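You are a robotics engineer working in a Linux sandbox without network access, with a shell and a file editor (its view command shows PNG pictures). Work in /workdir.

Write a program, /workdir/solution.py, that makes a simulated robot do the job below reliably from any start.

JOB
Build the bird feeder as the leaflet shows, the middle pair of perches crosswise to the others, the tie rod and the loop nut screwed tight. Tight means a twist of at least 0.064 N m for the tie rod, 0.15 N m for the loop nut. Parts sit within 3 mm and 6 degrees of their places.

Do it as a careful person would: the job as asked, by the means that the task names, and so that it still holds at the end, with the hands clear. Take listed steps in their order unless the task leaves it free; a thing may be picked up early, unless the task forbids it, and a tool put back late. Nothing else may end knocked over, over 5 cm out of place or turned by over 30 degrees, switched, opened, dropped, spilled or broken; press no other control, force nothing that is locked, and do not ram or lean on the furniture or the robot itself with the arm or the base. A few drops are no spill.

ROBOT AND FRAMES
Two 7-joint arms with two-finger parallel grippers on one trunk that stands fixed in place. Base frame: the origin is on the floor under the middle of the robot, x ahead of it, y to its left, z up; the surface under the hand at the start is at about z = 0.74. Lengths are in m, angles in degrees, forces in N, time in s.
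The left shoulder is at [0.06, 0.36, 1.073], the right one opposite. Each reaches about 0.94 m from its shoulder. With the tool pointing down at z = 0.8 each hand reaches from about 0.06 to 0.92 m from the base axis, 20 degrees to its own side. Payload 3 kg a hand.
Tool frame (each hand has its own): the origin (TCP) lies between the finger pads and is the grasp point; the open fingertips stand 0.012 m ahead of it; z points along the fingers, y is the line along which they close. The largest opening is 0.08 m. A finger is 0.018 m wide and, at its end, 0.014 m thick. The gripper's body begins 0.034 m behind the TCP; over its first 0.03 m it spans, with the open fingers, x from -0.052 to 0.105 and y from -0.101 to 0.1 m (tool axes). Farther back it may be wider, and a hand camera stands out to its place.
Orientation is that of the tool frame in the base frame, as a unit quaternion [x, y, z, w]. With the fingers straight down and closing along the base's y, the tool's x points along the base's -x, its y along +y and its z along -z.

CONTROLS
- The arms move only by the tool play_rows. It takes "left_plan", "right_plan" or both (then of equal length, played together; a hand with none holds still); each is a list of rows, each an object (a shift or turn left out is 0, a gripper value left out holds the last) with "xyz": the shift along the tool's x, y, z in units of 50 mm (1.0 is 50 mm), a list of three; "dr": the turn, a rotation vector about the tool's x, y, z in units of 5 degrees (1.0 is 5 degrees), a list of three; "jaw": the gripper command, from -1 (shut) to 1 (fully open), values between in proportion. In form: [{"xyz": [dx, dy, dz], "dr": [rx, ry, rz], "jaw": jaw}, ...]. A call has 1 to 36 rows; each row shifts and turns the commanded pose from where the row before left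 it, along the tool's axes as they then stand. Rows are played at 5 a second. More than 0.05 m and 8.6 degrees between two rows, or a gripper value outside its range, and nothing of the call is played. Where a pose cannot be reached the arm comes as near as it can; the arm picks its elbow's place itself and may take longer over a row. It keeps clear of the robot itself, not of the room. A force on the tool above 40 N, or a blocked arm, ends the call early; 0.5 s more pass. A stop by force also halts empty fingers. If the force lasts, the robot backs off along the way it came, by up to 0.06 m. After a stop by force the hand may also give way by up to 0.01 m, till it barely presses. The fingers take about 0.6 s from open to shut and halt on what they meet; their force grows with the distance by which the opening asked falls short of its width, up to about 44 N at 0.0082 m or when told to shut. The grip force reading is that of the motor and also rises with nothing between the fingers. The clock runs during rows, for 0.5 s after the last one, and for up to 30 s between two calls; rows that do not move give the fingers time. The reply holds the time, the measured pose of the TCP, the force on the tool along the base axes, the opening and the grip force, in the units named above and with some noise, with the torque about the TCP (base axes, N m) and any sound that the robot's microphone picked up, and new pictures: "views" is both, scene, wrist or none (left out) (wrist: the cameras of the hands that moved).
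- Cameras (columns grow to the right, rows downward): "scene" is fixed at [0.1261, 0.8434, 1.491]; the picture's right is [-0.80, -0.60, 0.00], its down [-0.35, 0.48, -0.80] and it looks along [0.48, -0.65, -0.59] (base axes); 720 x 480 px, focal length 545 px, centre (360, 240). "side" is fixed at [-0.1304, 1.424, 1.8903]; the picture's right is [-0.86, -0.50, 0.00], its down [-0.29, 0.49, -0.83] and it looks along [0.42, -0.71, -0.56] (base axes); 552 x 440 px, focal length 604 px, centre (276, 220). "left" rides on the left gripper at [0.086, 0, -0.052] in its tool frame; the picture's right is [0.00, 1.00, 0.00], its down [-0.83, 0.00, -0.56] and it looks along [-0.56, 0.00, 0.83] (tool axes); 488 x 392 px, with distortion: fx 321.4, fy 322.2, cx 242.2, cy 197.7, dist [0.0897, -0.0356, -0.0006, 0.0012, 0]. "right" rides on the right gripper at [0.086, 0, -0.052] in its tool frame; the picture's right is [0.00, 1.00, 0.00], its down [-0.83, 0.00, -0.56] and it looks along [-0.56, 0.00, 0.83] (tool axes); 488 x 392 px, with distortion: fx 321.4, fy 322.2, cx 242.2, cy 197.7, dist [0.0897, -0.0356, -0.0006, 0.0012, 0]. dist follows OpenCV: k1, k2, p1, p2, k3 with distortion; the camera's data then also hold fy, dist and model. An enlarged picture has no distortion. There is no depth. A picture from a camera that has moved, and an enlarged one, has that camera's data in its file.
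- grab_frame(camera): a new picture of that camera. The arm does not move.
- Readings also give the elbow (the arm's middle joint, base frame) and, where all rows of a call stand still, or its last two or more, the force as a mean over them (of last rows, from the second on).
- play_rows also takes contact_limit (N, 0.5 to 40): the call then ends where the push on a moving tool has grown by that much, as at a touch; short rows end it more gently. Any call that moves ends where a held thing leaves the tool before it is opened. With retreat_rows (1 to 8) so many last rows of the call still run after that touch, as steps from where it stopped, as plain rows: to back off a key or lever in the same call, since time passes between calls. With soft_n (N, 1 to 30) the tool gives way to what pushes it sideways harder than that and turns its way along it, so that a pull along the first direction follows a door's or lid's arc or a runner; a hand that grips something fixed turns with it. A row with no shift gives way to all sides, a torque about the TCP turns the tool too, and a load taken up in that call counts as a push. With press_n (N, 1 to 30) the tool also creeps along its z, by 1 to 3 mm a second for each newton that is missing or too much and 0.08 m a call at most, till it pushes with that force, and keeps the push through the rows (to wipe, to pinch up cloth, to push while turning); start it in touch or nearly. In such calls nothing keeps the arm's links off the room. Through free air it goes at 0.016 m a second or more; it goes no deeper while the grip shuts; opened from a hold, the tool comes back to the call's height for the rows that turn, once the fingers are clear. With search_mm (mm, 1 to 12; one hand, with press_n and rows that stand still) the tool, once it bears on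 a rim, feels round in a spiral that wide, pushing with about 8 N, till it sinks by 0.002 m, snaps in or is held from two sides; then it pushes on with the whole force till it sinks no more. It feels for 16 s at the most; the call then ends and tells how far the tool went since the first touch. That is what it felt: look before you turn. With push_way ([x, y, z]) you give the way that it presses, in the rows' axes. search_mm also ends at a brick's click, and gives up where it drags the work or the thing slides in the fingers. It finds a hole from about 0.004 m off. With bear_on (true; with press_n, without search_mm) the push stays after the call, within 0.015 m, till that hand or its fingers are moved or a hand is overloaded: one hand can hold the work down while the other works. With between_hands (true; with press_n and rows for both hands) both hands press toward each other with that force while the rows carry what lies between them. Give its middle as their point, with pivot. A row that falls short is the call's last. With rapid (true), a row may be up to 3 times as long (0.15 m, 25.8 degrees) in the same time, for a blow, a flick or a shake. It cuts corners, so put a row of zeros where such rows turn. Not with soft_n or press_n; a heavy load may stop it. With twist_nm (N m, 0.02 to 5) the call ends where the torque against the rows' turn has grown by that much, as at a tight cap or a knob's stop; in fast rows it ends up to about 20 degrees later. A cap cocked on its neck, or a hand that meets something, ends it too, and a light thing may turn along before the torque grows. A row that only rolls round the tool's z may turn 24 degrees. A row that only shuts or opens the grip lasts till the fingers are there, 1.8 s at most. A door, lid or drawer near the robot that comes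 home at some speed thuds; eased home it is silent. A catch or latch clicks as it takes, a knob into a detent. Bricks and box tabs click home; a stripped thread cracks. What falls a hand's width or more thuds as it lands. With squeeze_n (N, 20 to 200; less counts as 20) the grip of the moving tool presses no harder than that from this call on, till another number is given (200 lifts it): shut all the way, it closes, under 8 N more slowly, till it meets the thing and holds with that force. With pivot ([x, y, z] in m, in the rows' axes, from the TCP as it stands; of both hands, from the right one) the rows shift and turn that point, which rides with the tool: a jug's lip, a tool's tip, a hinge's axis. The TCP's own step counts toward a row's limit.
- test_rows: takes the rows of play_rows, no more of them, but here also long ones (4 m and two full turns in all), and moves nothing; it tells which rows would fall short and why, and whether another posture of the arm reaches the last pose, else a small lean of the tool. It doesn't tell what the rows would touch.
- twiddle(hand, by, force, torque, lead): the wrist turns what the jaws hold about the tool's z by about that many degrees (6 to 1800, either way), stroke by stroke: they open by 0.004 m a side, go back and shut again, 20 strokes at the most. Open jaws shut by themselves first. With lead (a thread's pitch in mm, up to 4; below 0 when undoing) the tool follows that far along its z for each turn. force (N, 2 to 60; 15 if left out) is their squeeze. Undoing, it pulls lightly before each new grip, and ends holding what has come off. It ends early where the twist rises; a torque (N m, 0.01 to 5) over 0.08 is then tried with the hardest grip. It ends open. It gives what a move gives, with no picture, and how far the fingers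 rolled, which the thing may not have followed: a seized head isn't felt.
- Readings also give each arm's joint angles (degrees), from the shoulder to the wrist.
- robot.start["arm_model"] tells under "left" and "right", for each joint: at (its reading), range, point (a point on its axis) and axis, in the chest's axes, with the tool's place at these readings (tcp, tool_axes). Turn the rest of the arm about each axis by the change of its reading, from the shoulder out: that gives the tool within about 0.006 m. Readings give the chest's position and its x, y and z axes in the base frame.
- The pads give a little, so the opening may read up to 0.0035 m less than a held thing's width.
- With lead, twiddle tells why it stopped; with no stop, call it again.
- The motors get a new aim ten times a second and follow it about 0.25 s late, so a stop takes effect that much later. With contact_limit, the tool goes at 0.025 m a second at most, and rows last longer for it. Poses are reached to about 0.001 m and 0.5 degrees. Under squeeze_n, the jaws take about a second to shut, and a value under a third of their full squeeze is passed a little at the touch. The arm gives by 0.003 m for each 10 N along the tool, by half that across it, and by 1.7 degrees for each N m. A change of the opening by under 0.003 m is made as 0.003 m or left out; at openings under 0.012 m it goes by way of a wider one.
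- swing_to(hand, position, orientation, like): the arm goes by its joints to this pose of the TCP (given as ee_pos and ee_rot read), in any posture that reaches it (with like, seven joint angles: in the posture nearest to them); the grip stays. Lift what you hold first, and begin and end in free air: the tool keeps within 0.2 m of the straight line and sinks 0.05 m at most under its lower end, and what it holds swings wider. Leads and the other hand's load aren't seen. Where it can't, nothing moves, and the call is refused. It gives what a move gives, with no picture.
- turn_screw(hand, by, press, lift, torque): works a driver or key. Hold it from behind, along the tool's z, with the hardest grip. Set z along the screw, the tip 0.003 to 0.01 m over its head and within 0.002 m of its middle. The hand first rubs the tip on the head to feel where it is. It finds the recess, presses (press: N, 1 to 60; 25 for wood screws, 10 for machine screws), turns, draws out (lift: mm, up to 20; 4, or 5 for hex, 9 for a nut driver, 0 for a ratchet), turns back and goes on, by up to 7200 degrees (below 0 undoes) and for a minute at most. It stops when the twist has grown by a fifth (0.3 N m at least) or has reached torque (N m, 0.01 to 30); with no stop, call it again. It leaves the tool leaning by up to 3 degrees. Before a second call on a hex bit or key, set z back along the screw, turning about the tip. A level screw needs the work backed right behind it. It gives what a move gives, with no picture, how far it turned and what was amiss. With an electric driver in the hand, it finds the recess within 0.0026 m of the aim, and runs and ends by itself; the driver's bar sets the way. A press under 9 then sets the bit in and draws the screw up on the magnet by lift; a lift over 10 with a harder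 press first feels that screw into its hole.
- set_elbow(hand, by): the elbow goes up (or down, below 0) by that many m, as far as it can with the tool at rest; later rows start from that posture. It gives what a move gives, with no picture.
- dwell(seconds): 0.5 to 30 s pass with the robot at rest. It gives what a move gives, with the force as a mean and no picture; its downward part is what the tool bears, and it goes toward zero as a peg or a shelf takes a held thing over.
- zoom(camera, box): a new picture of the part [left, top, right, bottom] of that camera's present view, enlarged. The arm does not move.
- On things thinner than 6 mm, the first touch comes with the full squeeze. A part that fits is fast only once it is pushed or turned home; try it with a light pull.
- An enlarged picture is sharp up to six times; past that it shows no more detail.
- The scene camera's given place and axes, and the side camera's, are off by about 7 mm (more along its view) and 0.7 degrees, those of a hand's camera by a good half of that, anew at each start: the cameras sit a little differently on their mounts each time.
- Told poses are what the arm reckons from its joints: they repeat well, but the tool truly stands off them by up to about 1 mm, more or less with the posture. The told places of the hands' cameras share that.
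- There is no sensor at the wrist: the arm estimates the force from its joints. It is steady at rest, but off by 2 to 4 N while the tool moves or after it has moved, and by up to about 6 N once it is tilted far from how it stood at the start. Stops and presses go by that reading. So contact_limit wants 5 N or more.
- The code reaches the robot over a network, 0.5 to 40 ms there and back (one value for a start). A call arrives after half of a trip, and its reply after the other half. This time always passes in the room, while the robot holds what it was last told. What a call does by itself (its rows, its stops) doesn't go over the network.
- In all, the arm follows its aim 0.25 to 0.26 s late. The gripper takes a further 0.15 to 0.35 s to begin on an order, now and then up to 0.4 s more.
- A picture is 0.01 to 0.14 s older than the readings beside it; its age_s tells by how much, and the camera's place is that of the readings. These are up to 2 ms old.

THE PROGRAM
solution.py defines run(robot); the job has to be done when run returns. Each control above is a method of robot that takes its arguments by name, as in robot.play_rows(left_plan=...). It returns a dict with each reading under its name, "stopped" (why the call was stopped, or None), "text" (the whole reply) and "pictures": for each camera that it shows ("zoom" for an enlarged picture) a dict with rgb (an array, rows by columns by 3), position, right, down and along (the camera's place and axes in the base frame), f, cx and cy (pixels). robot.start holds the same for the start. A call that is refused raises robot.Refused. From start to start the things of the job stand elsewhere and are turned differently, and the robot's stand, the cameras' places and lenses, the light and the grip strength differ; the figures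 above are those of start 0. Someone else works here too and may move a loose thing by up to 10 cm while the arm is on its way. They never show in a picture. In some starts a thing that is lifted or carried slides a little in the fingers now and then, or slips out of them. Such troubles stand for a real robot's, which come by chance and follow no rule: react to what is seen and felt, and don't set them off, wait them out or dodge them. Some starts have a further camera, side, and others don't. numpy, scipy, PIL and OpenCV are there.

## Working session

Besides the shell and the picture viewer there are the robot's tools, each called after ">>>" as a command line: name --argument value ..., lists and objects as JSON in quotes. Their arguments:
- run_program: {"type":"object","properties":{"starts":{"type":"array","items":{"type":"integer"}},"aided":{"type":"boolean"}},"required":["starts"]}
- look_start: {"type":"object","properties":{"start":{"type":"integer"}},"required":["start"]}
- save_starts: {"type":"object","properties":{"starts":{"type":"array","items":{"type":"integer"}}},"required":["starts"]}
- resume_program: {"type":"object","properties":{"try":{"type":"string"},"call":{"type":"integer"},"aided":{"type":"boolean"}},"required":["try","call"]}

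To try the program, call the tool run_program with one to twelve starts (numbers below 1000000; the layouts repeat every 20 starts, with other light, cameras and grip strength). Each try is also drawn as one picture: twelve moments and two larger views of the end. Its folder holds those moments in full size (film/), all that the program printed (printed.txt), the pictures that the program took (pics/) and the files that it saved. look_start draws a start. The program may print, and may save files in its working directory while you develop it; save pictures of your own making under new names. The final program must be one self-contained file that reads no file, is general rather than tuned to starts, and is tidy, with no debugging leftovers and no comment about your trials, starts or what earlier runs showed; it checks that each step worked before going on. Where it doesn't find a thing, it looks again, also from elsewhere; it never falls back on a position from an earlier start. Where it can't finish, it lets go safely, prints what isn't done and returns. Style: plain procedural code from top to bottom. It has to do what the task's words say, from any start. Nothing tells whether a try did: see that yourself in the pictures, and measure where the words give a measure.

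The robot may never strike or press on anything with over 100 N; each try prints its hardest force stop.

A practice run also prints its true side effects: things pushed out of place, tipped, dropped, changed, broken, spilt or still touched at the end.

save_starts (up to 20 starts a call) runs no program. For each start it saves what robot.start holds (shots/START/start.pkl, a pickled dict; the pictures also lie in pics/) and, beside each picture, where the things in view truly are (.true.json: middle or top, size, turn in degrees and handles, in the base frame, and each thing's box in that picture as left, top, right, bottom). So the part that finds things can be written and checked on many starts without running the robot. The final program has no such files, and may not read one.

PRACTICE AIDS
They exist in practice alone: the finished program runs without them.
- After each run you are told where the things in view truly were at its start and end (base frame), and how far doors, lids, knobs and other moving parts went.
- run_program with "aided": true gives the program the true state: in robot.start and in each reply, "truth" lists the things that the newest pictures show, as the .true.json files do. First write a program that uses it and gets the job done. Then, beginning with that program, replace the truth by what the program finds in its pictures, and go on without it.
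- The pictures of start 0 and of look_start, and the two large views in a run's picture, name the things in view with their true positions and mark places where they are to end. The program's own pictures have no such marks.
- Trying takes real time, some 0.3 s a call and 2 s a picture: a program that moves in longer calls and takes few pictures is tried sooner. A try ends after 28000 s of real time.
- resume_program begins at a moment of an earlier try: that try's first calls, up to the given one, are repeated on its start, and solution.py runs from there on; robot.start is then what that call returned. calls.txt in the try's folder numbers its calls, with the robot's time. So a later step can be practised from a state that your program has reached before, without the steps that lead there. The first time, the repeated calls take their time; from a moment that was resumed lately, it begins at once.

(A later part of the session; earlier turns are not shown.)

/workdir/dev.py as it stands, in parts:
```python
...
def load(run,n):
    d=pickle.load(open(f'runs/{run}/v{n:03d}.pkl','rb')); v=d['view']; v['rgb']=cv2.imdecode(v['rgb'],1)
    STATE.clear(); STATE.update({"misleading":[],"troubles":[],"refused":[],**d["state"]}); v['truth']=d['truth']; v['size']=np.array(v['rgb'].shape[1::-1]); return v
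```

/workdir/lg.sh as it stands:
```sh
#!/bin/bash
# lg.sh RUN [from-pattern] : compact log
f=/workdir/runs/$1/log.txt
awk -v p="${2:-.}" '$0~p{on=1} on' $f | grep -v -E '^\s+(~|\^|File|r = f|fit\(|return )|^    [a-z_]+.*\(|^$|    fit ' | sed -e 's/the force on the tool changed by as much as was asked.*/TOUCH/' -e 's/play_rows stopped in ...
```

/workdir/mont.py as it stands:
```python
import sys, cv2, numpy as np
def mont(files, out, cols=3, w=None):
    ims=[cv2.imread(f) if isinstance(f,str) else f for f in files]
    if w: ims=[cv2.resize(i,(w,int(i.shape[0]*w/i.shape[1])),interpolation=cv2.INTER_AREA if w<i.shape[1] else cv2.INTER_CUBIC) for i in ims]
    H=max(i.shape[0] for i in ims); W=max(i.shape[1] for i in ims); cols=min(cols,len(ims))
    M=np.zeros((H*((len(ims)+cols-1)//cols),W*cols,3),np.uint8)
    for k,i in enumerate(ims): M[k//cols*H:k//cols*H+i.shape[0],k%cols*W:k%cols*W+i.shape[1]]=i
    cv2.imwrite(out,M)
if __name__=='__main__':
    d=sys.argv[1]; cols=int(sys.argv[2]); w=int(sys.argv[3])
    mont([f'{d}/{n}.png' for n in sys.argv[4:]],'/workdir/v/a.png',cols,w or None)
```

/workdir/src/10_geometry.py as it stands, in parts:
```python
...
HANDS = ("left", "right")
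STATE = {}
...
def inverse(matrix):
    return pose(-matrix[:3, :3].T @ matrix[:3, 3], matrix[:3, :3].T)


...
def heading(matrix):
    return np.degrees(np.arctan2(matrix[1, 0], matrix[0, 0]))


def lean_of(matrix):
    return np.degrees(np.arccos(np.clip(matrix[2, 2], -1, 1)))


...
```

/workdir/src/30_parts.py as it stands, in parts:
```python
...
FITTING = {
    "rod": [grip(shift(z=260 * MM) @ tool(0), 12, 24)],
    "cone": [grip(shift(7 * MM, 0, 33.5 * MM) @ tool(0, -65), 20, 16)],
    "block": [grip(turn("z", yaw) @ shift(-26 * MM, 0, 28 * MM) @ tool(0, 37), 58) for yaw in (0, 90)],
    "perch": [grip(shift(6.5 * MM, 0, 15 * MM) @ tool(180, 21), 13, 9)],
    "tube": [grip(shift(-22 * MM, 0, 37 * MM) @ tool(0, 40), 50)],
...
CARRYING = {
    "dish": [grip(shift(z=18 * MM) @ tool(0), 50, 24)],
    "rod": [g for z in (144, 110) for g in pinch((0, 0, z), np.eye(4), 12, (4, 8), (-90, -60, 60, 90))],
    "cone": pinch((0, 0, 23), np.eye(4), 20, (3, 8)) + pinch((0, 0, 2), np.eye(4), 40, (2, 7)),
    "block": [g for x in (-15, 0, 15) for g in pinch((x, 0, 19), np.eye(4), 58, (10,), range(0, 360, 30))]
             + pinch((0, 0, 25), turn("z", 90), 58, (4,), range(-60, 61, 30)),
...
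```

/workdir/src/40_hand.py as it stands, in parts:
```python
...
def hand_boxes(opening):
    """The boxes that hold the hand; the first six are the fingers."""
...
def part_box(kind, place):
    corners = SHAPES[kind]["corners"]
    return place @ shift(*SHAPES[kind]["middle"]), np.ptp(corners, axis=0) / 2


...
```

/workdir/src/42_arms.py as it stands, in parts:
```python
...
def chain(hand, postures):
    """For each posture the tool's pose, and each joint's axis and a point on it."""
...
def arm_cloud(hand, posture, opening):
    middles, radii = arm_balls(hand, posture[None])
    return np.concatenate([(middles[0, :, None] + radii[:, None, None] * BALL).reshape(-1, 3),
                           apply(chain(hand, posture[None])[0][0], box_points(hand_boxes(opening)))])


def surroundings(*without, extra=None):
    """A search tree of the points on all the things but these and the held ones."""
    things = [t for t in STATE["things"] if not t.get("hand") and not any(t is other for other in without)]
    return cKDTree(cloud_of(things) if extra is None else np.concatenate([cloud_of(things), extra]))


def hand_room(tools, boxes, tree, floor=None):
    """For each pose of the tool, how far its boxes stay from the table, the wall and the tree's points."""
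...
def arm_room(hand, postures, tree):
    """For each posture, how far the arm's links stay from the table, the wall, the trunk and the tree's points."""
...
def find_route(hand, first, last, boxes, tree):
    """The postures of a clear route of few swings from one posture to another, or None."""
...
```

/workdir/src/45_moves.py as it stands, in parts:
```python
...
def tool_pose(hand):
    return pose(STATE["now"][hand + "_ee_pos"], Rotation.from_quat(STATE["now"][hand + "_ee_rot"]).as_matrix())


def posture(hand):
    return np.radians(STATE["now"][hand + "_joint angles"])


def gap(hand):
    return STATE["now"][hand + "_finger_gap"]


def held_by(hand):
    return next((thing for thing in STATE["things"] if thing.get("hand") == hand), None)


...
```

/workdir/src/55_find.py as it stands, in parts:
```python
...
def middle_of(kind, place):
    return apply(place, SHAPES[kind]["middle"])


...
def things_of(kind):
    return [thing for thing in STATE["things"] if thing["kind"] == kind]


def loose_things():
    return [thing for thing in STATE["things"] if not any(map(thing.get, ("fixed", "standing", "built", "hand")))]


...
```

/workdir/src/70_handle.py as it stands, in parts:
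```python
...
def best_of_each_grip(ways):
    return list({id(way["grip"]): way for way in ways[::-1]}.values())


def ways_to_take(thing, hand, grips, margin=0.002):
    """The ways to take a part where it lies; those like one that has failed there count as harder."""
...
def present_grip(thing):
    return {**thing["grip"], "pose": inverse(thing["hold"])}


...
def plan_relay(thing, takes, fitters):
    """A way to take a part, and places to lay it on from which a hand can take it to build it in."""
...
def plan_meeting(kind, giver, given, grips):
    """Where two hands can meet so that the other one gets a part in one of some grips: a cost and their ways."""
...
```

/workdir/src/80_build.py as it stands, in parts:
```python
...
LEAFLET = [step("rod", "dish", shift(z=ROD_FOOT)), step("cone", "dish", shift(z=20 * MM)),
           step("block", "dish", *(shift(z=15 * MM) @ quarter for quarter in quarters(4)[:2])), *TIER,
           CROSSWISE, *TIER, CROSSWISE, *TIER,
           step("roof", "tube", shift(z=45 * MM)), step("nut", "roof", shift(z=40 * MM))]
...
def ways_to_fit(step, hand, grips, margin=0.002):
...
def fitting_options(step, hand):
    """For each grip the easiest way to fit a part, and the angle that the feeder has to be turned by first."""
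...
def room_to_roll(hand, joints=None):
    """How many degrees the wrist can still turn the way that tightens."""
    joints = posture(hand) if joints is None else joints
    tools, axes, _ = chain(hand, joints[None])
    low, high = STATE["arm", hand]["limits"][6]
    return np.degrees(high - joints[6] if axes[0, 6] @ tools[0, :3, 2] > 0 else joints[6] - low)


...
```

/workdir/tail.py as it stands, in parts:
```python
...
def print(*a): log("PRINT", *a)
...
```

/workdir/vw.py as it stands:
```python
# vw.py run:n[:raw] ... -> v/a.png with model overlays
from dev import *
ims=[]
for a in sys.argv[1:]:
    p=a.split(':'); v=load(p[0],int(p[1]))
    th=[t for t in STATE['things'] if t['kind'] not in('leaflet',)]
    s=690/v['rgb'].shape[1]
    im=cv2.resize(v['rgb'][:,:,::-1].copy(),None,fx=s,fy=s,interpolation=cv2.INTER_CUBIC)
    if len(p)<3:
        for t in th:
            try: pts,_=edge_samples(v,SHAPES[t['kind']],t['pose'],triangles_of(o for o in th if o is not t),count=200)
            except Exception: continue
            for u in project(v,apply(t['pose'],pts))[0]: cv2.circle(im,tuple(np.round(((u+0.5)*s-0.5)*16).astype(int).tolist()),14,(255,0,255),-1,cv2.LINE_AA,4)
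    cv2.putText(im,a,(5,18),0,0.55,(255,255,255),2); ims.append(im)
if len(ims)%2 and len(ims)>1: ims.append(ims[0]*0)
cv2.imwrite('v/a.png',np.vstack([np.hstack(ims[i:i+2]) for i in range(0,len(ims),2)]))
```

```bash
cd /workdir && cat dev.py; ./lg.sh 025_start27 "STEP 15" 170 | grep -v checkpoint | head -60; ./lg.sh 025_start12 "STEP 14" 170 | grep -v -E "checkpoint|Looking" | head -70
```

```text
import pickle, glob, sys, os, time, json
for f in sorted(glob.glob('/workdir/src/*.py')): exec(compile(open(f).read(),f,'exec'))
from mont import mont
np.set_printoptions(precision=4,suppress=True,linewidth=160)
def loadraw(p): return pickle.load(open(p+'.pkl','rb'))
def rawview(p):
    c=loadraw(p); A=np.array([c['right'],c['down'],c['along']]).T; U,_,V=np.linalg.svd(A)
    return dict(rgb=c['rgb'],f=c['f'],centre=np.array([c['cx'],c['cy']])-0.5,pose=pose(c['position'],U@V),raw=c)
def draw(view,items,scale=2,screens=NOTHING):
    im=cv2.resize(view['rgb'][:,:,::-1].copy(),None,fx=scale,fy=scale,interpolation=cv2.INTER_CUBIC)
    for shape,place in items:
        pts,_=edge_samples(view,shape,place,screens,count=400)
        for u in project(view,apply(place,pts))[0]: cv2.circle(im,tuple(np.round(((u+0.5)*scale-0.5)*16).astype(int).tolist()),14,(255,0,255),-1,cv2.LINE_AA,4)
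    return im
def sview(p):
    c=loadraw(p); v=rawview(p); r=c['read']
    if 'dist' in c:
        K=np.array([[c['f'],0,c['cx']-.5],[0,c['fy'],c['cy']-.5],[0,0,1]]); K2=K.copy(); K2[0,0]=K2[1,1]=v['f']=c['f']*1.05
        v['rgb']=cv2.undistort(c['rgb'],K,np.array(c['dist'],float),None,K2)
    T={h:pose(r[h+'_ee_pos'],Rotation.from_quat(r[h+'_ee_rot']).as_matrix()) for h in HANDS}
    h=min(HANDS,key=lambda h:np.linalg.norm((T[h]@CAMERA)[:3,3]-v['pose'][:3,3])); v['hand']=h; v['wide']=v['f']<450; v['tool']=T[h]
    v['screens']=apply(T[h],box_triangles(hand_boxes(r[h+'_finger_gap'])[:4])); return v
def truth(n):
    T={}
    for f in glob.glob(f'shots/{n}/pics/*.true.json'):
        for t in json.load(open(f))['things']: T[t['name'],tuple(t['centre'])]=t
    return list(T.values())
NAMES={'feeder dish':'dish','tie rod':'rod','perch':'perch','seed tube':'tube','port block':'block','seed cone':'cone','feeder roof':'roof','loop nut':'nut'}
def true_thing(t):
    k=NAMES[t['name']]; R=turn('z',t['yaw'])@(turn('x',180) if t['tilt']>150 else turn('y',t['tilt']) if k=='perch' else np.eye(4))
    return dict(kind=k,pose=shift(*t['centre'])@R@shift(*-SHAPES[k]['middle']),score=1.0)
def true_world(n):
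    STATE.clear(); STATE.update(troubles=[],refused=[],misleading=[]); STATE['floor']=TABLE+.0015; st=pickle.load(open(f'shots/{n}/start.pkl','rb')); set_up_arms(st)
    STATE['things']=[true_thing(t) for t in truth(n)]; rod=things_of('rod')[0]; rod['standing']=True
    yaw=[heading(p['pose']) for p in things_of('perch') if lean_of(p['pose'])<3]; yaw=np.degrees(np.angle(np.sum(np.exp(1j*np.radians(yaw)))))-90
    STATE['things'].append(dict(kind='rack',fixed=True,pose=shift(*rod['pose'][:2,3],TABLE)@turn('z',yaw)))
    x=max(max(t['pose'][0,3] for t in STATE['things'] if t['pose'][1,3]>0.05)+0.06,rod['pose'][0,3]+0.08)
    STATE['things'].append(dict(kind='leaflet',fixed=True,pose=shift(x,0.3,TABLE))); STATE['wall']=x+0.25
    return st
def load(run,n):
    d=pickle.load(open(f'runs/{run}/v{n:03d}.pkl','rb')); v=d['view']; v['rgb']=cv2.imdecode(v['rgb'],1)
    STATE.clear(); STATE.update({"misleading":[],"troubles":[],"refused":[],**d["state"]}); v['truth']=d['truth']; v['size']=np.array(v['rgb'].shape[1::-1]); return v
[1112s c699 v151] STEP 15 nut
[1118s c702 v152]   looked nut [('nut', 0.78, 'no truth')]
[1127s c705 v153]   sharpen right nut no truth
[1136s c710 v153]   grasp right nut 0.0213
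[1138s c712 v154]   hold no truth
[1147s c717 v156]   hold no truth
[1157s c723 v156]   grasp left nut 0.0053
[1164s c726 v156]   handed over from right
[1164s c727 v157]   hold no truth
[1168s c730 v158]   hold no truth
[1168s c731 v159]   rod top [0.4192 0.0725 1.0416] axis [0.4205 0.071 ]
[1176s c739 v159]   ! row 3 (left hand): TOUCH
[1178s c740 v159]   ! row 3 (left hand): TOUCH
[1179s c740 v159]   descend False [-0.1 -0.1  8. ] [-3.5, 1.6, 1.4]
[1184s c743 v159]   stroke 205 200 [0.4212 0.0697 1.068 ] [-0.8, 0.7, -0.9] 0.06
[1188s c748 v160]   caught True
[1193s c751 v160]   grasp left nut 0.0061
[1198s c754 v160]   stroke 181 178 [0.421  0.0704 1.0692] [-3.0, 1.3, 2.0] -0.02
[1202s c757 v160]   grasp left nut 0.008
[1207s c760 v160]   stroke 179 176 [0.421  0.0696 1.0693] [-2.5, 2.2, 2.4] -0.06
[1213s c764 v160] PRINT Fitting the nut: the fingers have missed the nut.
[1238s c770 v162]   located err [ 1.9 -1.5  0. ] lean 0.0/0 yaw 51.3/-39.0
[1238s c770 v162]   at place (0.71, 'no truth')
[1251s c774 v163]   sharpen right nut no truth
[1259s c781 v163]   grasp right nut 0.0049
[1264s c784 v163]   stroke 200 200 [0.41   0.0745 1.0643] [-1.3, -3.5, 1.2] 0.05
[1269s c787 v163]   grasp right nut 0.0049
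[1275s c790 v163]   stroke 200 200 [0.4094 0.0744 1.0633] [0.6, -2.1, 0.8] 0.07
[1279s c793 v163]   grasp right nut 0.0049
[1284s c796 v163]   stroke 200 200 [0.4099 0.0746 1.0622] [0.5, -1.2, 0.2] 0.1
[1289s c799 v163]   grasp right nut 0.0049
[1294s c802 v163]   stroke 200 200 [0.4098 0.0748 1.0614] [-0.9, -1.5, 0.3] 0.01
[1299s c805 v163]   grasp right nut 0.0049
[1299s c806 v164]   feeder err [1.2 0.1 0. ] lean 0.0/0 yaw 51.2/-39.0
[1316s c809 v164]   stroke 24 24 [0.4102 0.0747 1.0621] [-0.5, -1.4, 1.2] 0.05
[1316s c810 v165]   feeder err [1.1 0.3 0. ] lean 0.0/0 yaw 51.0/-39.0
[1316s c810 v165]   turns along False
[1324s c813 v165]   stroke 200 199 [0.4096 0.0752 1.0611] [0.8, -1.1, 0.5] 0.31
[1329s c816 v165]   grasp right nut 0.0053
[1329s c817 v166]   feeder err [1.1 0.5 0. ] lean 0.0/0 yaw 50.9/-39.0
[1347s c820 v166]   stroke 24 24 [0.4098 0.0751 1.0613] [0.1, -0.7, -0.7] 0.35
[1347s c821 v167]   feeder err [ 1.  -0.2  0. ] lean 0.0/0 yaw 50.2/-40.0
[1347s c821 v167]   turns along False
[1354s c824 v167]   stroke 166 166 [0.4101 0.0753 1.0611] [-1.7, 1.5, 2.7] 0.3
[1359s c827 v167]   grasp right nut 0.0053
[1359s c828 v168]   feeder err [3.  0.4 0. ] lean 0.0/0 yaw 95.9/-174.0
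[1376s c831 v168]   stroke 24 24 [0.4101 0.0751 1.06  ] [0.1, -1.5, 0.7] 0.28
[1376s c832 v169]   feeder err [2.6 0.  0. ] lean 0.0/0 yaw 73.0/163.0
[1376s c832 v169]   turns along True
[1395s c847 v169]   EXP None torque 0.012 +- 0.061 force -0.1 [0.03, 0.08, -0.09, 0.01, 0.0, 0.08, 0.04, 0.07, 0.03, -0.06, -0.06, 0.1]
[1395s c848 v170]   feeder err [ 2.6 -0.2  0. ] lean 0.0/0 yaw 72.8/163.0
[1411s c850 v170]   grasp right nut 0.0053
[1427s c865 v170]   EXP 0.0 torque 0.168 +- 0.065 force 0.1 [0.07, 0.23, 0.12, 0.04, 0.22, 0.26, 0.19, 0.22, 0.09, 0.15, 0.22, 0.17]
[1427s c866 v171]   feeder err [ 0.6 -1.5  0. ] lean 0.0/0 yaw 1.9/92.0
[1444s c868 v171]   grasp right nut 0.0053
[1460s c883 v171]   EXP 0.0045 torque 0.283 +- 0.042 force 7.0 [0.35, 0.25, 0.25, 0.32, 0.32, 0.29, 0.28, 0.21, 0.23, 0.31, 0.27, 0.35]
[1460s c884 v172]   feeder err [-2.1  0.3  0. ] lean 0.0/0 yaw -67.8/22.0
[1476s c886 v172]   grasp right nut 0.0053
[1491s c901 v172]   EXP 0.009 torque 0.551 +- 0.083 force 16.4 [0.3, 0.46, 0.53, 0.56, 0.61, 0.73, 0.63, 0.45, 0.54, 0.5, 0.44, 0.52]
[1491s c902 v173]   feeder err [-1.   1.3  0. ] lean 0.0/0 yaw -100.7/-10.0
[1021s c639 v140] STEP 14 roof
[1029s c643 v141]   looked roof [('roof', 0.83, 'err [-0.6  0.2 -0.1] lean 0.1/0 yaw 4.9/5.0')]
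[1039s c648 v142]   sharpen left roof err [-1.  -0.1 -0.1] lean 0.3/0 yaw -85.0/5.0
[1047s c653 v142] PRINT Fitting the roof: the fingers have missed the roof.
[1067s c659 v144]   located err [-0.9 -0.9  0. ] lean 0.0/0 yaw 176.6/-6.0
[1072s c662 v145]   looked roof [('roof', 0.89, 'err [ 0.3  0.6 -0.3] lean 0.2/0 yaw 3.5/3.0')]
[1078s c665 v146]   sharpen right roof err [0.1 0.2 0. ] lean 0.2/0 yaw 3.5/3.0
[1083s c668 v146]   grasp right roof 0.0238
[1086s c670 v147]   hold err [-0.  -0.5 -0. ] lean 0.2/0 yaw 3.5/3.0
[1092s c674 v148]   hold err [ 0.4 -0.2  0.3] lean 0.4/0 yaw 87.2/87.0
[1092s c675 v149]   rod top [0.4163 0.0172 1.04  ] axis [0.4151 0.0171]
[1105s c686 v149]   descend True [ -0.2   0.  -22.4] [0.1, -0.8, 0.5]
[1111s c693 v149]   descend True [0.  0.4 0.1] [1.1, 1.1, 2.0]
[1116s c697 v150]   seated True err [-0.4 -0.4  0.1] lean 0.2/0 yaw -2.4/87.0
[1116s c697 v150] STEP 15 nut
[1122s c700 v151]   looked nut [('nut', 0.83, 'no truth')]
[1127s c703 v152]   sharpen right nut no truth
[1133s c706 v152]   grasp right nut 0.0214
[1135s c708 v153]   hold no truth
[1143s c713 v155]   hold no truth
[1149s c717 v155]   grasp left nut 0.0051
[1155s c720 v155]   handed over from right
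[1155s c721 v156]   hold no truth
[1162s c726 v157]   hold no truth
[1162s c727 v158]   rod top [0.4155 0.0167 1.0402] axis [0.4151 0.0171]
[1172s c736 v158]   ! row 3 (left hand): TOUCH
[1173s c737 v158]   ! row 3 (left hand): TOUCH
[1174s c737 v158]   descend False [-0.2  0.1  5.6] [-0.1, 0.8, 1.9]
[1180s c740 v158]   stroke 244 242 [0.4163 0.0165 1.0662] [0.0, -1.1, 2.4] 0.12
[1183s c745 v159]   caught True
[1189s c748 v159]   grasp left nut 0.0058
[1194s c751 v159]   stroke 181 179 [0.4153 0.0178 1.0666] [-3.5, 2.9, 2.9] 0.13
[1198s c754 v159]   grasp left nut 0.0058
[1203s c757 v159]   stroke 179 177 [0.4156 0.0172 1.0662] [-2.1, 2.1, 4.1] 0.16
[1208s c760 v159]   grasp left nut 0.0058
[1213s c763 v159]   stroke 181 179 [0.4156 0.0175 1.065 ] [-1.1, 2.7, 2.5] -0.06
[1218s c766 v159]   grasp left nut 0.0058
[1223s c769 v159]   stroke 180 179 [0.4155 0.0183 1.0648] [-1.4, 1.0, 3.9] 0.24
[1227s c772 v159]   grasp left nut 0.0058
[1233s c775 v159]   stroke 180 179 [0.4162 0.0178 1.0641] [-2.2, 4.5, 3.3] -0.06
[1237s c778 v159]   grasp left nut 0.0058
[1237s c779 v160]   feeder err [-1.   0.9  0. ] lean 0.0/0 yaw 171.7/-8.0
[1254s c782 v160]   stroke 24 24 [0.4153 0.017  1.0633] [-0.4, -2.1, 0.9] 0.19
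[1254s c783 v161]   feeder err [-0.8  1.   0. ] lean 0.0/0 yaw 171.1/-9.0
[1254s c783 v161]   turns along False
[1261s c786 v161]   stroke 156 154 [0.4155 0.0181 1.0635] [-1.2, 3.9, 5.1] 0.08
[1267s c789 v161]   grasp left nut 0.0058
[1267s c790 v162]   feeder err [-1.7  0.4  0. ] lean 0.0/0 yaw 170.9/-9.0
[1284s c793 v162]   stroke 24 24 [0.4155 0.0166 1.0633] [-0.9, -0.5, 2.1] 0.17
[1284s c794 v163]   feeder err [-0.6  1.   0. ] lean 0.0/0 yaw 170.7/-9.0
[1284s c794 v163]   turns along False
[1287s c796 v163]   ! row 12 (left hand): the torque grew by the amount asked; the commanded pose is  
[1291s c796 v163]   stroke 156 126 [0.4169 0.0172 1.0627] [0.7, 1.6, 1.9] 0.18
[1296s c799 v163]   grasp left nut 0.0058
[1296s c800 v164]   feeder err [-1.5 -0.2  0. ] lean 0.0/0 yaw 154.1/-25.0
[1314s c803 v164]   stroke 24 24 [0.4177 0.017  1.0627] [3.0, 0.1, 2.4] 0.38
[1314s c804 v165]   feeder err [-1.   0.1  0. ] lean 0.0/0 yaw 152.2/-27.0
[1314s c804 v165]   turns along False
[1317s c806 v165]   ! row 15 (left hand): the torque grew by the amount asked; the commanded pose is  
[1322s c806 v165]   stroke 186 158 [0.4171 0.0159 1.0626] [0.4, -1.6, 0.9] 0.19
[1327s c809 v165]   grasp left nut 0.0065
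[1327s c810 v166]   feeder err [-1.1 -0.9  0. ] lean 0.0/0 yaw -138.1/-138.0
[1345s c813 v166]   stroke 24 24 [0.4168 0.0155 1.0623] [1.9, 0.2, 3.2] 0.33
[1345s c814 v167]   feeder err [-1.4 -0.6  0. ] lean 0.0/0 yaw -145.0/-144.0
[1345s c814 v167]   turns along True
[1364s c829 v167]   EXP None torque 0.112 +- 0.105 force 1.2 [0.24, 0.24, 0.24, -0.02, 0.18, 0.09, -0.08, 0.22, 0.2, 0.07, 0.19, 0.03]
[1364s c830 v168]   feeder err [-1.1 -0.7  0. ] lean 0.0/0 yaw -147.2/-147.0
[1380s c832 v168]   grasp left nut 0.0071
[1396s c847 v168]   EXP 0.0 torque 0.203 +- 0.076 force 1.5 [0.16, 0.08, 0.14, 0.04, 0.15, 0.2, 0.23, 0.29, 0.3, 0.17, 0.24, 0.27]
[1396s c848 v169]   feeder err [-1.2 -0.1  0. ] lean 0.0/0 yaw 156.8/157.0
```

```bash
cd /workdir && cat > t29.py <<'E'
exec(open('dev.py').read())
def cp(run,name):
    s,_,_=pickle.load(open(f'runs/{run}/cp_{name}.pkl','rb')); STATE.clear(); STATE.update({"misleading":[],**s})
for run,vs in (('025_start27',range(156,164)),('025_start12',range(155,170)),('025_start13',range(172,186))):
    for n in vs:
        v=load(run,n); h=v['hand']; T=tool_pose(h); nut=things_of('nut')
        print(run,n,h,'tool',T[:3,3],'z',T[:3,2],'room %.0f'%room_to_roll(h), 'hold', nut and nut[0].get('hand') and (inverse(nut[0]['hold'])[:3,3].round(4), inverse(nut[0]['hold'])[:3,2].round(3)))
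for run,name in (('025_start27','h2'),('025_start27','end'),('025_start12','h2'),('025_start12','h3')):
    cp(run,name)
    for h in HANDS:
        T=tool_pose(h); print(run,name,h,T[:3,3],T[:3,2],np.degrees(posture(h)).round(0),'hand room',hand_room(T[None],hand_boxes(gap(h)),surroundings()),'arm',arm_room(h,posture(h)[None],surroundings()),STATE.get(('way out',h)) and len(STATE['way out',h]))
    print(np.degrees(STATE['arm','left']['limits']).round(0).tolist(), [(t['kind'],t['pose'][:3,3]) for t in things_of('nut')])
E
python3 t29.py
```

```text
025_start27 156 left tool [0.5602 0.0646 1.1938] z [ 0.     -0.8718 -0.4898] room 189 hold (array([-0.0003, -0.0052,  0.0062]), array([-0.   ,  0.856,  0.517]))
025_start27 157 left tool [0.5589 0.0142 1.1651] z [ 0.0235 -0.865  -0.5012] room 188 hold (array([-0.   ,  0.   ,  0.032]), array([ 0.,  0., -1.]))
025_start27 158 left tool [0.465  0.0263 1.0981] z [ 0.0006  0.0019 -1.    ] room 208 hold (array([0.0007, 0.0001, 0.0335]), array([-0.002,  0.001, -1.   ]))
025_start27 159 left tool [0.465  0.0263 1.0981] z [ 0.0006  0.0019 -1.    ] room 208 hold (array([ 0.0022, -0.0001,  0.0317]), array([-0.027, -0.01 , -1.   ]))
025_start27 160 left tool [0.4218 0.0701 1.0739] z [-0.0271  0.013  -0.9995] room 4 hold (array([ 0.0022, -0.0001,  0.0317]), array([-0.027, -0.01 , -1.   ]))
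025_start27 161 left tool [0.4917 0.03   1.2054] z [ 0.0005  0.0019 -1.    ] room 31 hold []
025_start27 162 left tool [0.5758 0.1681 1.2309] z [-0.2214 -0.1316 -0.9663] room 71 hold []
025_start27 163 right tool [0.4087 0.0739 1.1502] z [ 0.0084 -0.0014 -1.    ] room 314 hold None
025_start12 155 left tool [0.5797 0.0691 0.9358] z [ 0.0017 -0.9233 -0.3841] room 154 hold (array([ 0.0003, -0.0041,  0.0038]), array([0.001, 0.704, 0.71 ]))
025_start12 156 left tool [0.5784 0.0154 0.912 ] z [ 0.0097 -0.9313 -0.3641] room 152 hold (array([-0.   ,  0.   ,  0.032]), array([ 0.,  0., -1.]))
025_start12 157 left tool [0.4807 0.0167 1.0974] z [-0.0059  0.0061 -1.    ] room 241 hold (array([-0.0001, -0.0001,  0.0321]), array([-0.005,  0.002, -1.   ]))
025_start12 158 left tool [0.4807 0.0167 1.0974] z [-0.0059  0.0061 -1.    ] room 241 hold (array([-0.0001,  0.0001,  0.0326]), array([-0.018,  0.001, -1.   ]))
025_start12 159 left tool [0.4166 0.0173 1.0724] z [-0.0189  0.0004 -0.9998] room 2 hold (array([-0.0001,  0.0001,  0.0326]), array([-0.018,  0.001, -1.   ]))
025_start12 160 left tool [0.4157 0.0166 1.0632] z [-0.0139 -0.0028 -0.9999] room 179 hold (array([-0.   ,  0.   ,  0.032]), array([ 0.,  0., -1.]))
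025_start12 161 left tool [0.4153 0.017  1.0633] z [-0.0141  0.0001 -0.9999] room 156 hold (array([-0.   ,  0.   ,  0.032]), array([ 0.,  0., -1.]))
025_start12 162 left tool [0.4157 0.0165 1.0632] z [-0.0138 -0.0029 -0.9999] room 180 hold (array([-0.   ,  0.   ,  0.032]), array([ 0.,  0., -1.]))
025_start12 163 left tool [0.4155 0.0166 1.0633] z [-0.0099 -0.0042 -0.9999] room 156 hold (array([-0.   ,  0.   ,  0.032]), array([ 0.,  0., -1.]))
025_start12 164 left tool [0.417  0.0172 1.0623] z [-0.024  -0.0027 -0.9997] room 209 hold (array([-0.   ,  0.   ,  0.032]), array([ 0.,  0., -1.]))
025_start12 165 left tool [0.4177 0.017  1.0627] z [-0.0167 -0.0089 -0.9998] room 186 hold (array([-0.   ,  0.   ,  0.032]), array([ 0.,  0., -1.]))
025_start12 166 left tool [0.4172 0.0162 1.0625] z [-0.0084 -0.0055 -0.9999] room 206 hold (array([-0.   ,  0.   ,  0.032]), array([ 0.,  0., -1.]))
025_start12 167 left tool [0.4168 0.0155 1.0623] z [-0.0165 -0.0038 -0.9999] room 182 hold (array([-0.   ,  0.   ,  0.032]), array([ 0.,  0., -1.]))
025_start12 168 left tool [0.4173 0.0168 1.0623] z [-0.0142 -0.0076 -0.9999] room 181 hold None
025_start12 169 left tool [0.4176 0.0165 1.0627] z [-0.0208 -0.0021 -0.9998] room 111 hold None
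025_start13 172 left tool [0.5607 0.0593 1.2008] z [-0.0018 -0.7984 -0.6021] room 197 hold (array([ 0.0002, -0.0061,  0.0071]), array([0.   , 0.962, 0.273]))
025_start13 173 left tool [0.5584 0.0148 1.1672] z [ 0.0196 -0.7927 -0.6092] room 197 hold (array([-0.   ,  0.   ,  0.032]), array([ 0.,  0., -1.]))
025_start13 174 left tool [ 0.5715 -0.0519  1.0976] z [ 0.004   0.0004 -1.    ] room 256 hold (array([0.0006, 0.0001, 0.0326]), array([ 0.001, -0.002, -1.   ]))
025_start13 175 left tool [ 0.5715 -0.0519  1.0976] z [ 0.004   0.0004 -1.    ] room 256 hold (array([0.0015, 0.0004, 0.0317]), array([-0.006, -0.003, -1.   ]))
025_start13 176 left tool [ 0.5089 -0.0524  1.0727] z [-0.0033 -0.005  -1.    ] room 4 hold (array([0.0015, 0.0004, 0.0317]), array([-0.006, -0.003, -1.   ]))
025_start13 177 left tool [ 0.5082 -0.0527  1.0639] z [-0.0034 -0.005  -1.    ] room 180 hold (array([-0.   ,  0.   ,  0.032]), array([ 0.,  0., -1.]))
025_start13 178 left tool [ 0.508  -0.0527  1.0637] z [-0.0057 -0.0027 -1.    ] room 157 hold (array([-0.   ,  0.   ,  0.032]), array([ 0.,  0., -1.]))
025_start13 179 left tool [ 0.5085 -0.0526  1.0633] z [-0.0062 -0.0054 -1.    ] room 180 hold (array([-0.   ,  0.   ,  0.032]), array([ 0.,  0., -1.]))
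025_start13 180 left tool [ 0.5085 -0.0529  1.0632] z [-0.0044 -0.0041 -1.    ] room 156 hold (array([-0.   ,  0.   ,  0.032]), array([ 0.,  0., -1.]))
025_start13 181 left tool [ 0.5085 -0.0529  1.063 ] z [-0.0062 -0.0037 -1.    ] room 243 hold (array([-0.   ,  0.   ,  0.032]), array([ 0.,  0., -1.]))
025_start13 182 left tool [ 0.5083 -0.0529  1.063 ] z [-0.0034 -0.0053 -1.    ] room 220 hold (array([-0.   ,  0.   ,  0.032]), array([ 0.,  0., -1.]))
025_start13 183 left tool [ 0.5084 -0.0529  1.0618] z [-0.0063  0.0007 -1.    ] room 200 hold (array([-0.   ,  0.   ,  0.032]), array([ 0.,  0., -1.]))
025_start13 184 left tool [ 0.5081 -0.0533  1.0615] z [-0.0047 -0.0064 -1.    ] room 177 hold (array([-0.   ,  0.   ,  0.032]), array([ 0.,  0., -1.]))
025_start13 185 left tool [ 0.5083 -0.0533  1.0618] z [-0.0108 -0.0044 -0.9999] room 176 hold None
025_start27 h2 left [0.4213 0.071  1.0669] [-0.0248  0.0049 -0.9997] [ 22. -14.  15. 134.   5.  61. -24.] hand room [0.0091] arm [0.025] 1
025_start27 h2 right [ 0.3297 -0.5798  1.17  ] [ 0.006  0.002 -1.   ] [-13. -42. -20. 140. -13.  80. -26.] hand room [0.025] arm [0.025] []
[[-159.0, 159.0], [-94.0, 94.0], [-159.0, 159.0], [11.0, 169.0], [-159.0, 159.0], [0.0, 174.0], [-204.0, 114.0]] [('nut', array([0.4202, 0.0698, 1.0373]))]
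025_start27 end left [0.3302 0.58   1.17  ] [ 0.  0. -1.] [-13. -42. -20. 140. -13.  80. -26.] hand room [0.025] arm [0.025] []
025_start27 end right [0.4102 0.074  1.1495] [ 0.0135  0.0121 -0.9998] [ 121.   70. -113.  103.   65.  106.  118.] hand room [0.025] arm [-0.08] []
[[-159.0, 159.0], [-94.0, 94.0], [-159.0, 159.0], [11.0, 169.0], [-159.0, 159.0], [0.0, 174.0], [-204.0, 114.0]] [('nut', array([0.4105, 0.0753, 1.0288]))]
025_start12 h2 left [0.4176 0.0167 1.0619] [-0.0189 -0.0013 -0.9998] [ 21.  -8.  22. 129.   4.  60.  85.] hand room [0.0105] arm [0.0171] 1
025_start12 h2 right [ 0.33   -0.5802  1.1698] [ 0.  0. -1.] [-13. -41. -20. 140. -13.  80. -26.] hand room [0.025] arm [0.025] []
[[-159.0, 159.0], [-94.0, 94.0], [-159.0, 159.0], [11.0, 169.0], [-159.0, 159.0], [0.0, 174.0], [-204.0, 114.0]] [('nut', array([0.4171, 0.0164, 1.0307]))]
025_start12 h3 left [0.4146 0.0169 1.1414] [-0.0154 -0.009  -0.9998] [-50. -57.  66. 117.  51.  94. 119.] hand room [0.025] arm [-0.08] []
025_start12 h3 right [ 0.3299 -0.5801  1.1699] [ 0.  0. -1.] [-13. -41. -20. 140. -13.  80. -26.] hand room [0.025] arm [0.025] []
[[-159.0, 159.0], [-94.0, 94.0], [-159.0, 159.0], [11.0, 169.0], [-159.0, 159.0], [0.0, 174.0], [-204.0, 114.0]] []
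```

```bash
cd /workdir; ls runs/018_start8 | head -50; tail -32 runs/018_start8/log.txt | cut -c1-160 | grep -v "^    [a-z~^]"; tail -5 runs/018_start8/calls.txt
```

```text
calls.txt
cp_fail.pkl
cp_s0.pkl
film
film.png
log.txt
pics
printed.txt
solution.py
v001.pkl
v002.pkl
v003.pkl
v004.pkl
v005.pkl
v006.pkl
v007.pkl
v008.pkl
v009.pkl
v010.pkl
v011.pkl
v012.pkl
v013.pkl
v014.pkl
v015.pkl
v016.pkl
v017.pkl
v018.pkl
v019.pkl
v020.pkl
v021.pkl
v022.pkl
[159s c73 v22]   grasp right rod 0.012
[165s c75 v22] stroke 1224 [0.5395 0.0062 1.0155] -0.01 0.0
[174s c77 v22]   grasp right rod 0.012
[181s c79 v22] stroke 1540 [0.5389 0.0062 1.0146] 0.12 0.16
[190s c81 v22]   grasp right rod 0.012
[196s c83 v22] stroke 1856 [0.5384 0.0062 1.0135] -0.01 0.03
[206s c85 v22]   grasp right rod 0.012
[212s c87 v22] stroke 2171 [0.5381 0.0067 1.0121] 0.0 0.02
[222s c89 v22]   grasp right rod 0.012
[228s c91 v22] stroke 2487 [0.5384 0.0067 1.0111] 0.06 0.01
[237s c93 v22]   grasp right rod 0.012
[243s c95 v22] stroke 2802 [0.5373 0.0087 1.0098] 0.2 0.08
[254s c97 v22]   grasp right rod 0.012
[254s c98 v22]   ! play_rows stopped in row 14 (right hand): the held thing left the tool; the commanded pose is now th 
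[258s c98 v22] PRINT Traceback (most recent call last):
  File "solution.py", line 1948, in steps
  File "solution.py", line 1874, in fit
  File "solution.py", line 1852, in screw_home
              ~~~~~~^^^^^^^^^^^^^^^^^^^^^^^^^^^^^^^^^^^^^^^^^^^^^^^^^
  File "solution.py", line 1829, in stroke
  File "solution.py", line 537, in check_grip
<run_path>.Hitch: the rod has slipped out of the fingers

[258s c98 v22] checkpoint fail cpu 38 real 266
94 241.8 s play_rows
95 243.4 s play_rows
96 251.5 s swing_to
97 254.0 s play_rows
98 257.6 s play_rows
```

```bash
cd /workdir && python3 vw.py 025_start22:21:raw 025_start22:22:raw 025_start22:25:raw 025_start22:26:raw
```

```text
(no output)
```

View /workdir/v/a.png

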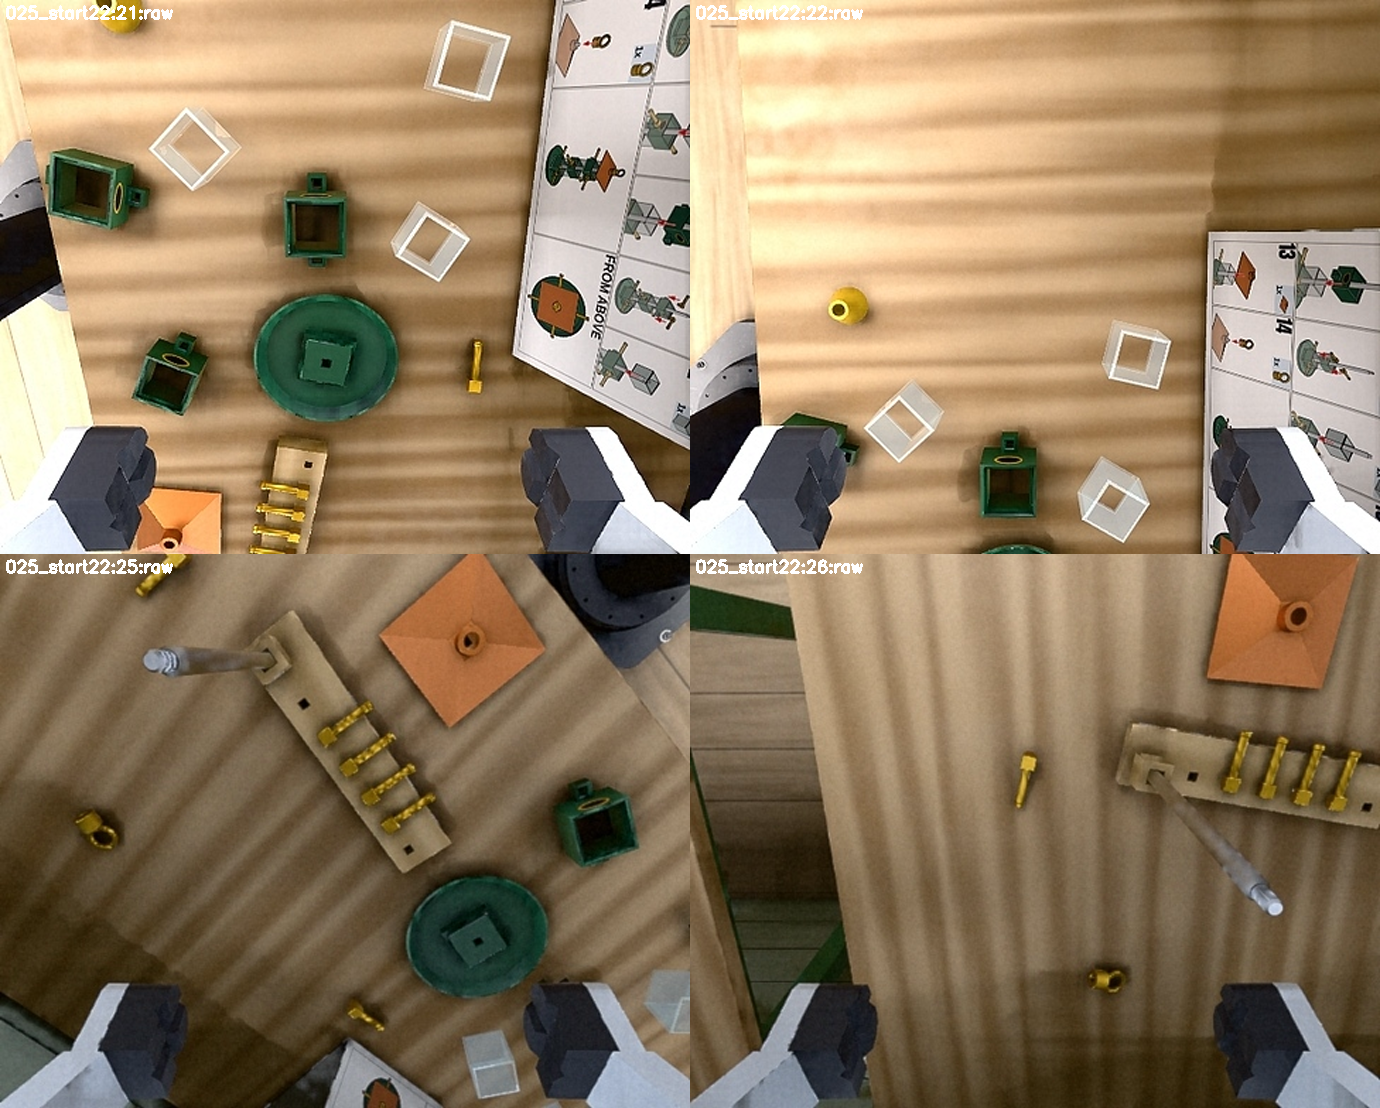

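```bash
cd /workdir && ls runs/025_start11/cp_*; cat >> dev.py <<'E'
def cp(run,name):
    s,_,_=pickle.load(open(f'runs/{run}/cp_{name}.pkl','rb')); STATE.clear(); STATE.update({"misleading":[],**s})
E
cat > t30.py <<'E'
exec(open('dev.py').read())
cp('025_start11','h1'); st=LEAFLET[4]; thing=held_by('left'); hand='left'
print(np.degrees(posture(hand)).round(0), tool_pose(hand)[:3,3], tool_pose(hand)[:3,2], len(STATE['refused']))
ways=ways_to_fit(st,hand,[present_grip(thing)],0.0005)
for w in ways:
    goal=w['posture']; T=chain(hand,goal[None])[0]
    boxes = hand_boxes(gap(hand)) + [part_box(thing["kind"], thing["hold"])]; idle='right'
    tree = surroundings(extra=arm_cloud(idle, posture(idle), gap(idle)))
    print(w['cost'],np.degrees(goal).round(0),T[0,:3,3],T[0,:3,2],'arm',arm_room(hand,goal[None],tree),'hand',hand_room(T,boxes,tree))
    STATE['refused']=[]
    for k in range(3):
        t=time.time(); r=find_route(hand,posture(hand),goal,boxes,tree); print('route',r and np.degrees(r).round(0).tolist(),round(time.time()-t,1))
E
python3 t30.py; sed -n 260,276p runs/025_start11/calls.txt;  sed -n 326,340p runs/025_start11/calls.txt
```

```text
runs/025_start11/cp_end.pkl
runs/025_start11/cp_h1.pkl
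runs/025_start11/cp_h10.pkl
runs/025_start11/cp_h11.pkl
runs/025_start11/cp_h12.pkl
runs/025_start11/cp_h13.pkl
runs/025_start11/cp_h14.pkl
runs/025_start11/cp_h15.pkl
runs/025_start11/cp_h16.pkl
runs/025_start11/cp_h2.pkl
runs/025_start11/cp_h3.pkl
runs/025_start11/cp_h4.pkl
runs/025_start11/cp_h5.pkl
runs/025_start11/cp_h6.pkl
runs/025_start11/cp_h7.pkl
runs/025_start11/cp_h8.pkl
runs/025_start11/cp_h9.pkl
runs/025_start11/cp_s0.pkl
runs/025_start11/cp_s1.pkl
runs/025_start11/cp_s10.pkl
runs/025_start11/cp_s11.pkl
runs/025_start11/cp_s12.pkl
runs/025_start11/cp_s2.pkl
runs/025_start11/cp_s3.pkl
runs/025_start11/cp_s4.pkl
runs/025_start11/cp_s5.pkl
runs/025_start11/cp_s6.pkl
runs/025_start11/cp_s7.pkl
runs/025_start11/cp_s8.pkl
runs/025_start11/cp_s9.pkl
[ 44.  29.   3. 117. -46.  24.  86.] [ 0.503  -0.0974  0.8568] [ 0.3993 -0.0138 -0.9167] 0
2.217144019970562 [ -65.   44.   77.  161. -114.   33.   75.] [0.3584 0.1468 0.8322] [ 0.3044 -0.2168 -0.9275] arm [0.025] hand [0.0065]
route None 3.4
route [[-18.0, 4.0, 72.0, 154.0, -28.0, 25.0, 61.0], [-54.0, 42.0, 94.0, 164.0, -102.0, 42.0, 91.0], [-53.0, 37.0, 69.0, 161.0, -104.0, 28.0, 80.0], [-65.0, 44.0, 77.0, 161.0, -114.0, 33.0, 75.0]] 0.2
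route [[-58.0, 31.0, 114.0, 142.0, -119.0, 57.0, 81.0], [-58.0, 67.0, 96.0, 169.0, -104.0, 35.0, 62.0], [-73.0, 38.0, 89.0, 165.0, -105.0, 39.0, 67.0], [-65.0, 44.0, 77.0, 161.0, -114.0, 33.0, 75.0]] 0.5
260 477.1 s play_rows
261 479.8 s play_rows
262 480.5 s play_rows
263 481.7 s play_rows
264 484.2 s play_rows
265 484.2 s zoom
266 490.6 s swing_to
267 493.4 s swing_to
268 495.6 s swing_to
269 495.6 s zoom
270 502.9 s swing_to
271 503.0 s zoom
272 503.2 s zoom
273 506.1 s swing_to
274 508.8 s swing_to
275 520.5 s swing_to
276 520.5 s zoom
326 653.8 s zoom
327 654.1 s zoom
328 655.3 s play_rows
329 655.3 s zoom
330 655.5 s zoom
331 656.7 s play_rows
332 657.6 s play_rows
333 658.5 s play_rows
334 659.5 s play_rows
335 660.4 s play_rows
336 661.5 s play_rows
337 662.9 s play_rows
338 663.8 s play_rows
339 665.5 s play_rows
340 669.0 s play_rows
```

```bash
cd /workdir && cat > t31.py <<'E'
exec(open('dev.py').read())
cp('025_start11',sys.argv[1]); st=LEAFLET[12]
for t in STATE['things']:
    if not t.get('built'): print(t['kind'],middle_of(t['kind'],t['pose']),round(lean_of(t['pose'])),round(heading(t['pose'])),round(t.get('score',0),2))
t=time.time(); fits={hand: fitting_options(st, hand) for hand in HANDS}
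print({h:[(round(w['cost'],2),w['angle']) for w in ws] for h,ws in fits.items()},time.time()-t)
fitters = {hand: [way["grip"] for way in ways] for hand, ways in fits.items() if ways}
thing=max(loose_things(),key=lambda t:(t['kind']=='perch',t['score'])); kind='perch'
G=FITTING[kind] + CARRYING[kind]
takes = best_of_each_grip(sorted((way for hand in HANDS for way in ways_to_take(thing, hand, G, 0.0005)), key=cost_of)); takes.sort(key=cost_of)
for w in takes:
    k=[i for i,g in enumerate(G) if g is w['grip']][0]
    t=time.time(); m=plan_meeting(kind,w['hand'],w['grip'],FITTING[kind])
    print(w['hand'],k,round(w['cost'],2),w['grip']['width'],w['grip']['pose'][:3,2].round(2),m and round(m['cost'],2),round(time.time()-t,1))
print(plan_relay(thing,takes,fitters))
E
python3 t31.py h9; python3 t31.py s12
```

```text
leaflet [0.6957 0.4022 0.8722] 4 8 0.83
rack [ 0.4991 -0.1401  0.77  ] 0 90 0.68
tube [0.2422 0.3967 0.7668] 0 43 0.56
roof [ 0.3172 -0.0978  0.7596] 0 61 0.81
nut [ 0.2855 -0.248   0.7487] 105 66 0.81
rod [0.794  0.7295 0.7461] 90 34 0.62
tube [ 0.559  -0.6308  0.7651] 90 -179 0.34
tube [ 0.3858 -0.5822  0.765 ] 90 35 0.33
tube [0.6968 0.2111 0.7649] 90 -22 0.4
perch [0.54   0.1999 0.7477] 90 45 0.5
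{'left': [(np.float64(2.12), 0)], 'right': [(np.float64(2.32), 180)]} 0.5855824947357178
left 97 0.89 0.0076 [-0. -1.  0.] None 0.0
left 120 1.14 0.0076 [ 0.26 -0.97  0.  ] None 0.0
left 160 1.16 0.059000000000000004 [-0. -1.  0.] None 0.0
left 144 1.2 0.0076 [-0.26 -0.97  0.  ] None 0.0
left 98 1.23 0.0076 [-0.26 -0.97  0.  ] None 0.0
left 154 1.44 0.059000000000000004 [-0. -1.  0.] None 0.0
left 143 2.14 0.0076 [-0.5  -0.87  0.  ] None 0.0
None
leaflet [0.6957 0.4022 0.8722] 4 8 0.83
rack [ 0.4991 -0.1401  0.77  ] 0 90 0.68
tube [0.2422 0.3967 0.7668] 0 43 0.56
roof [ 0.3172 -0.0978  0.7596] 0 61 0.81
nut [ 0.2855 -0.248   0.7487] 105 66 0.81
perch [0.5293 0.1719 0.7462] 90 -101 0.51
rod [0.794  0.7295 0.7461] 90 34 0.62
tube [ 0.559  -0.6308  0.7651] 90 -179 0.34
tube [ 0.3858 -0.5822  0.765 ] 90 35 0.33
{'left': [(np.float64(2.12), 0)], 'right': [(np.float64(2.32), 180)]} 0.6024487018585205
left 160 2.56 0.059000000000000004 [-0. -1.  0.] None 0.0
None
```

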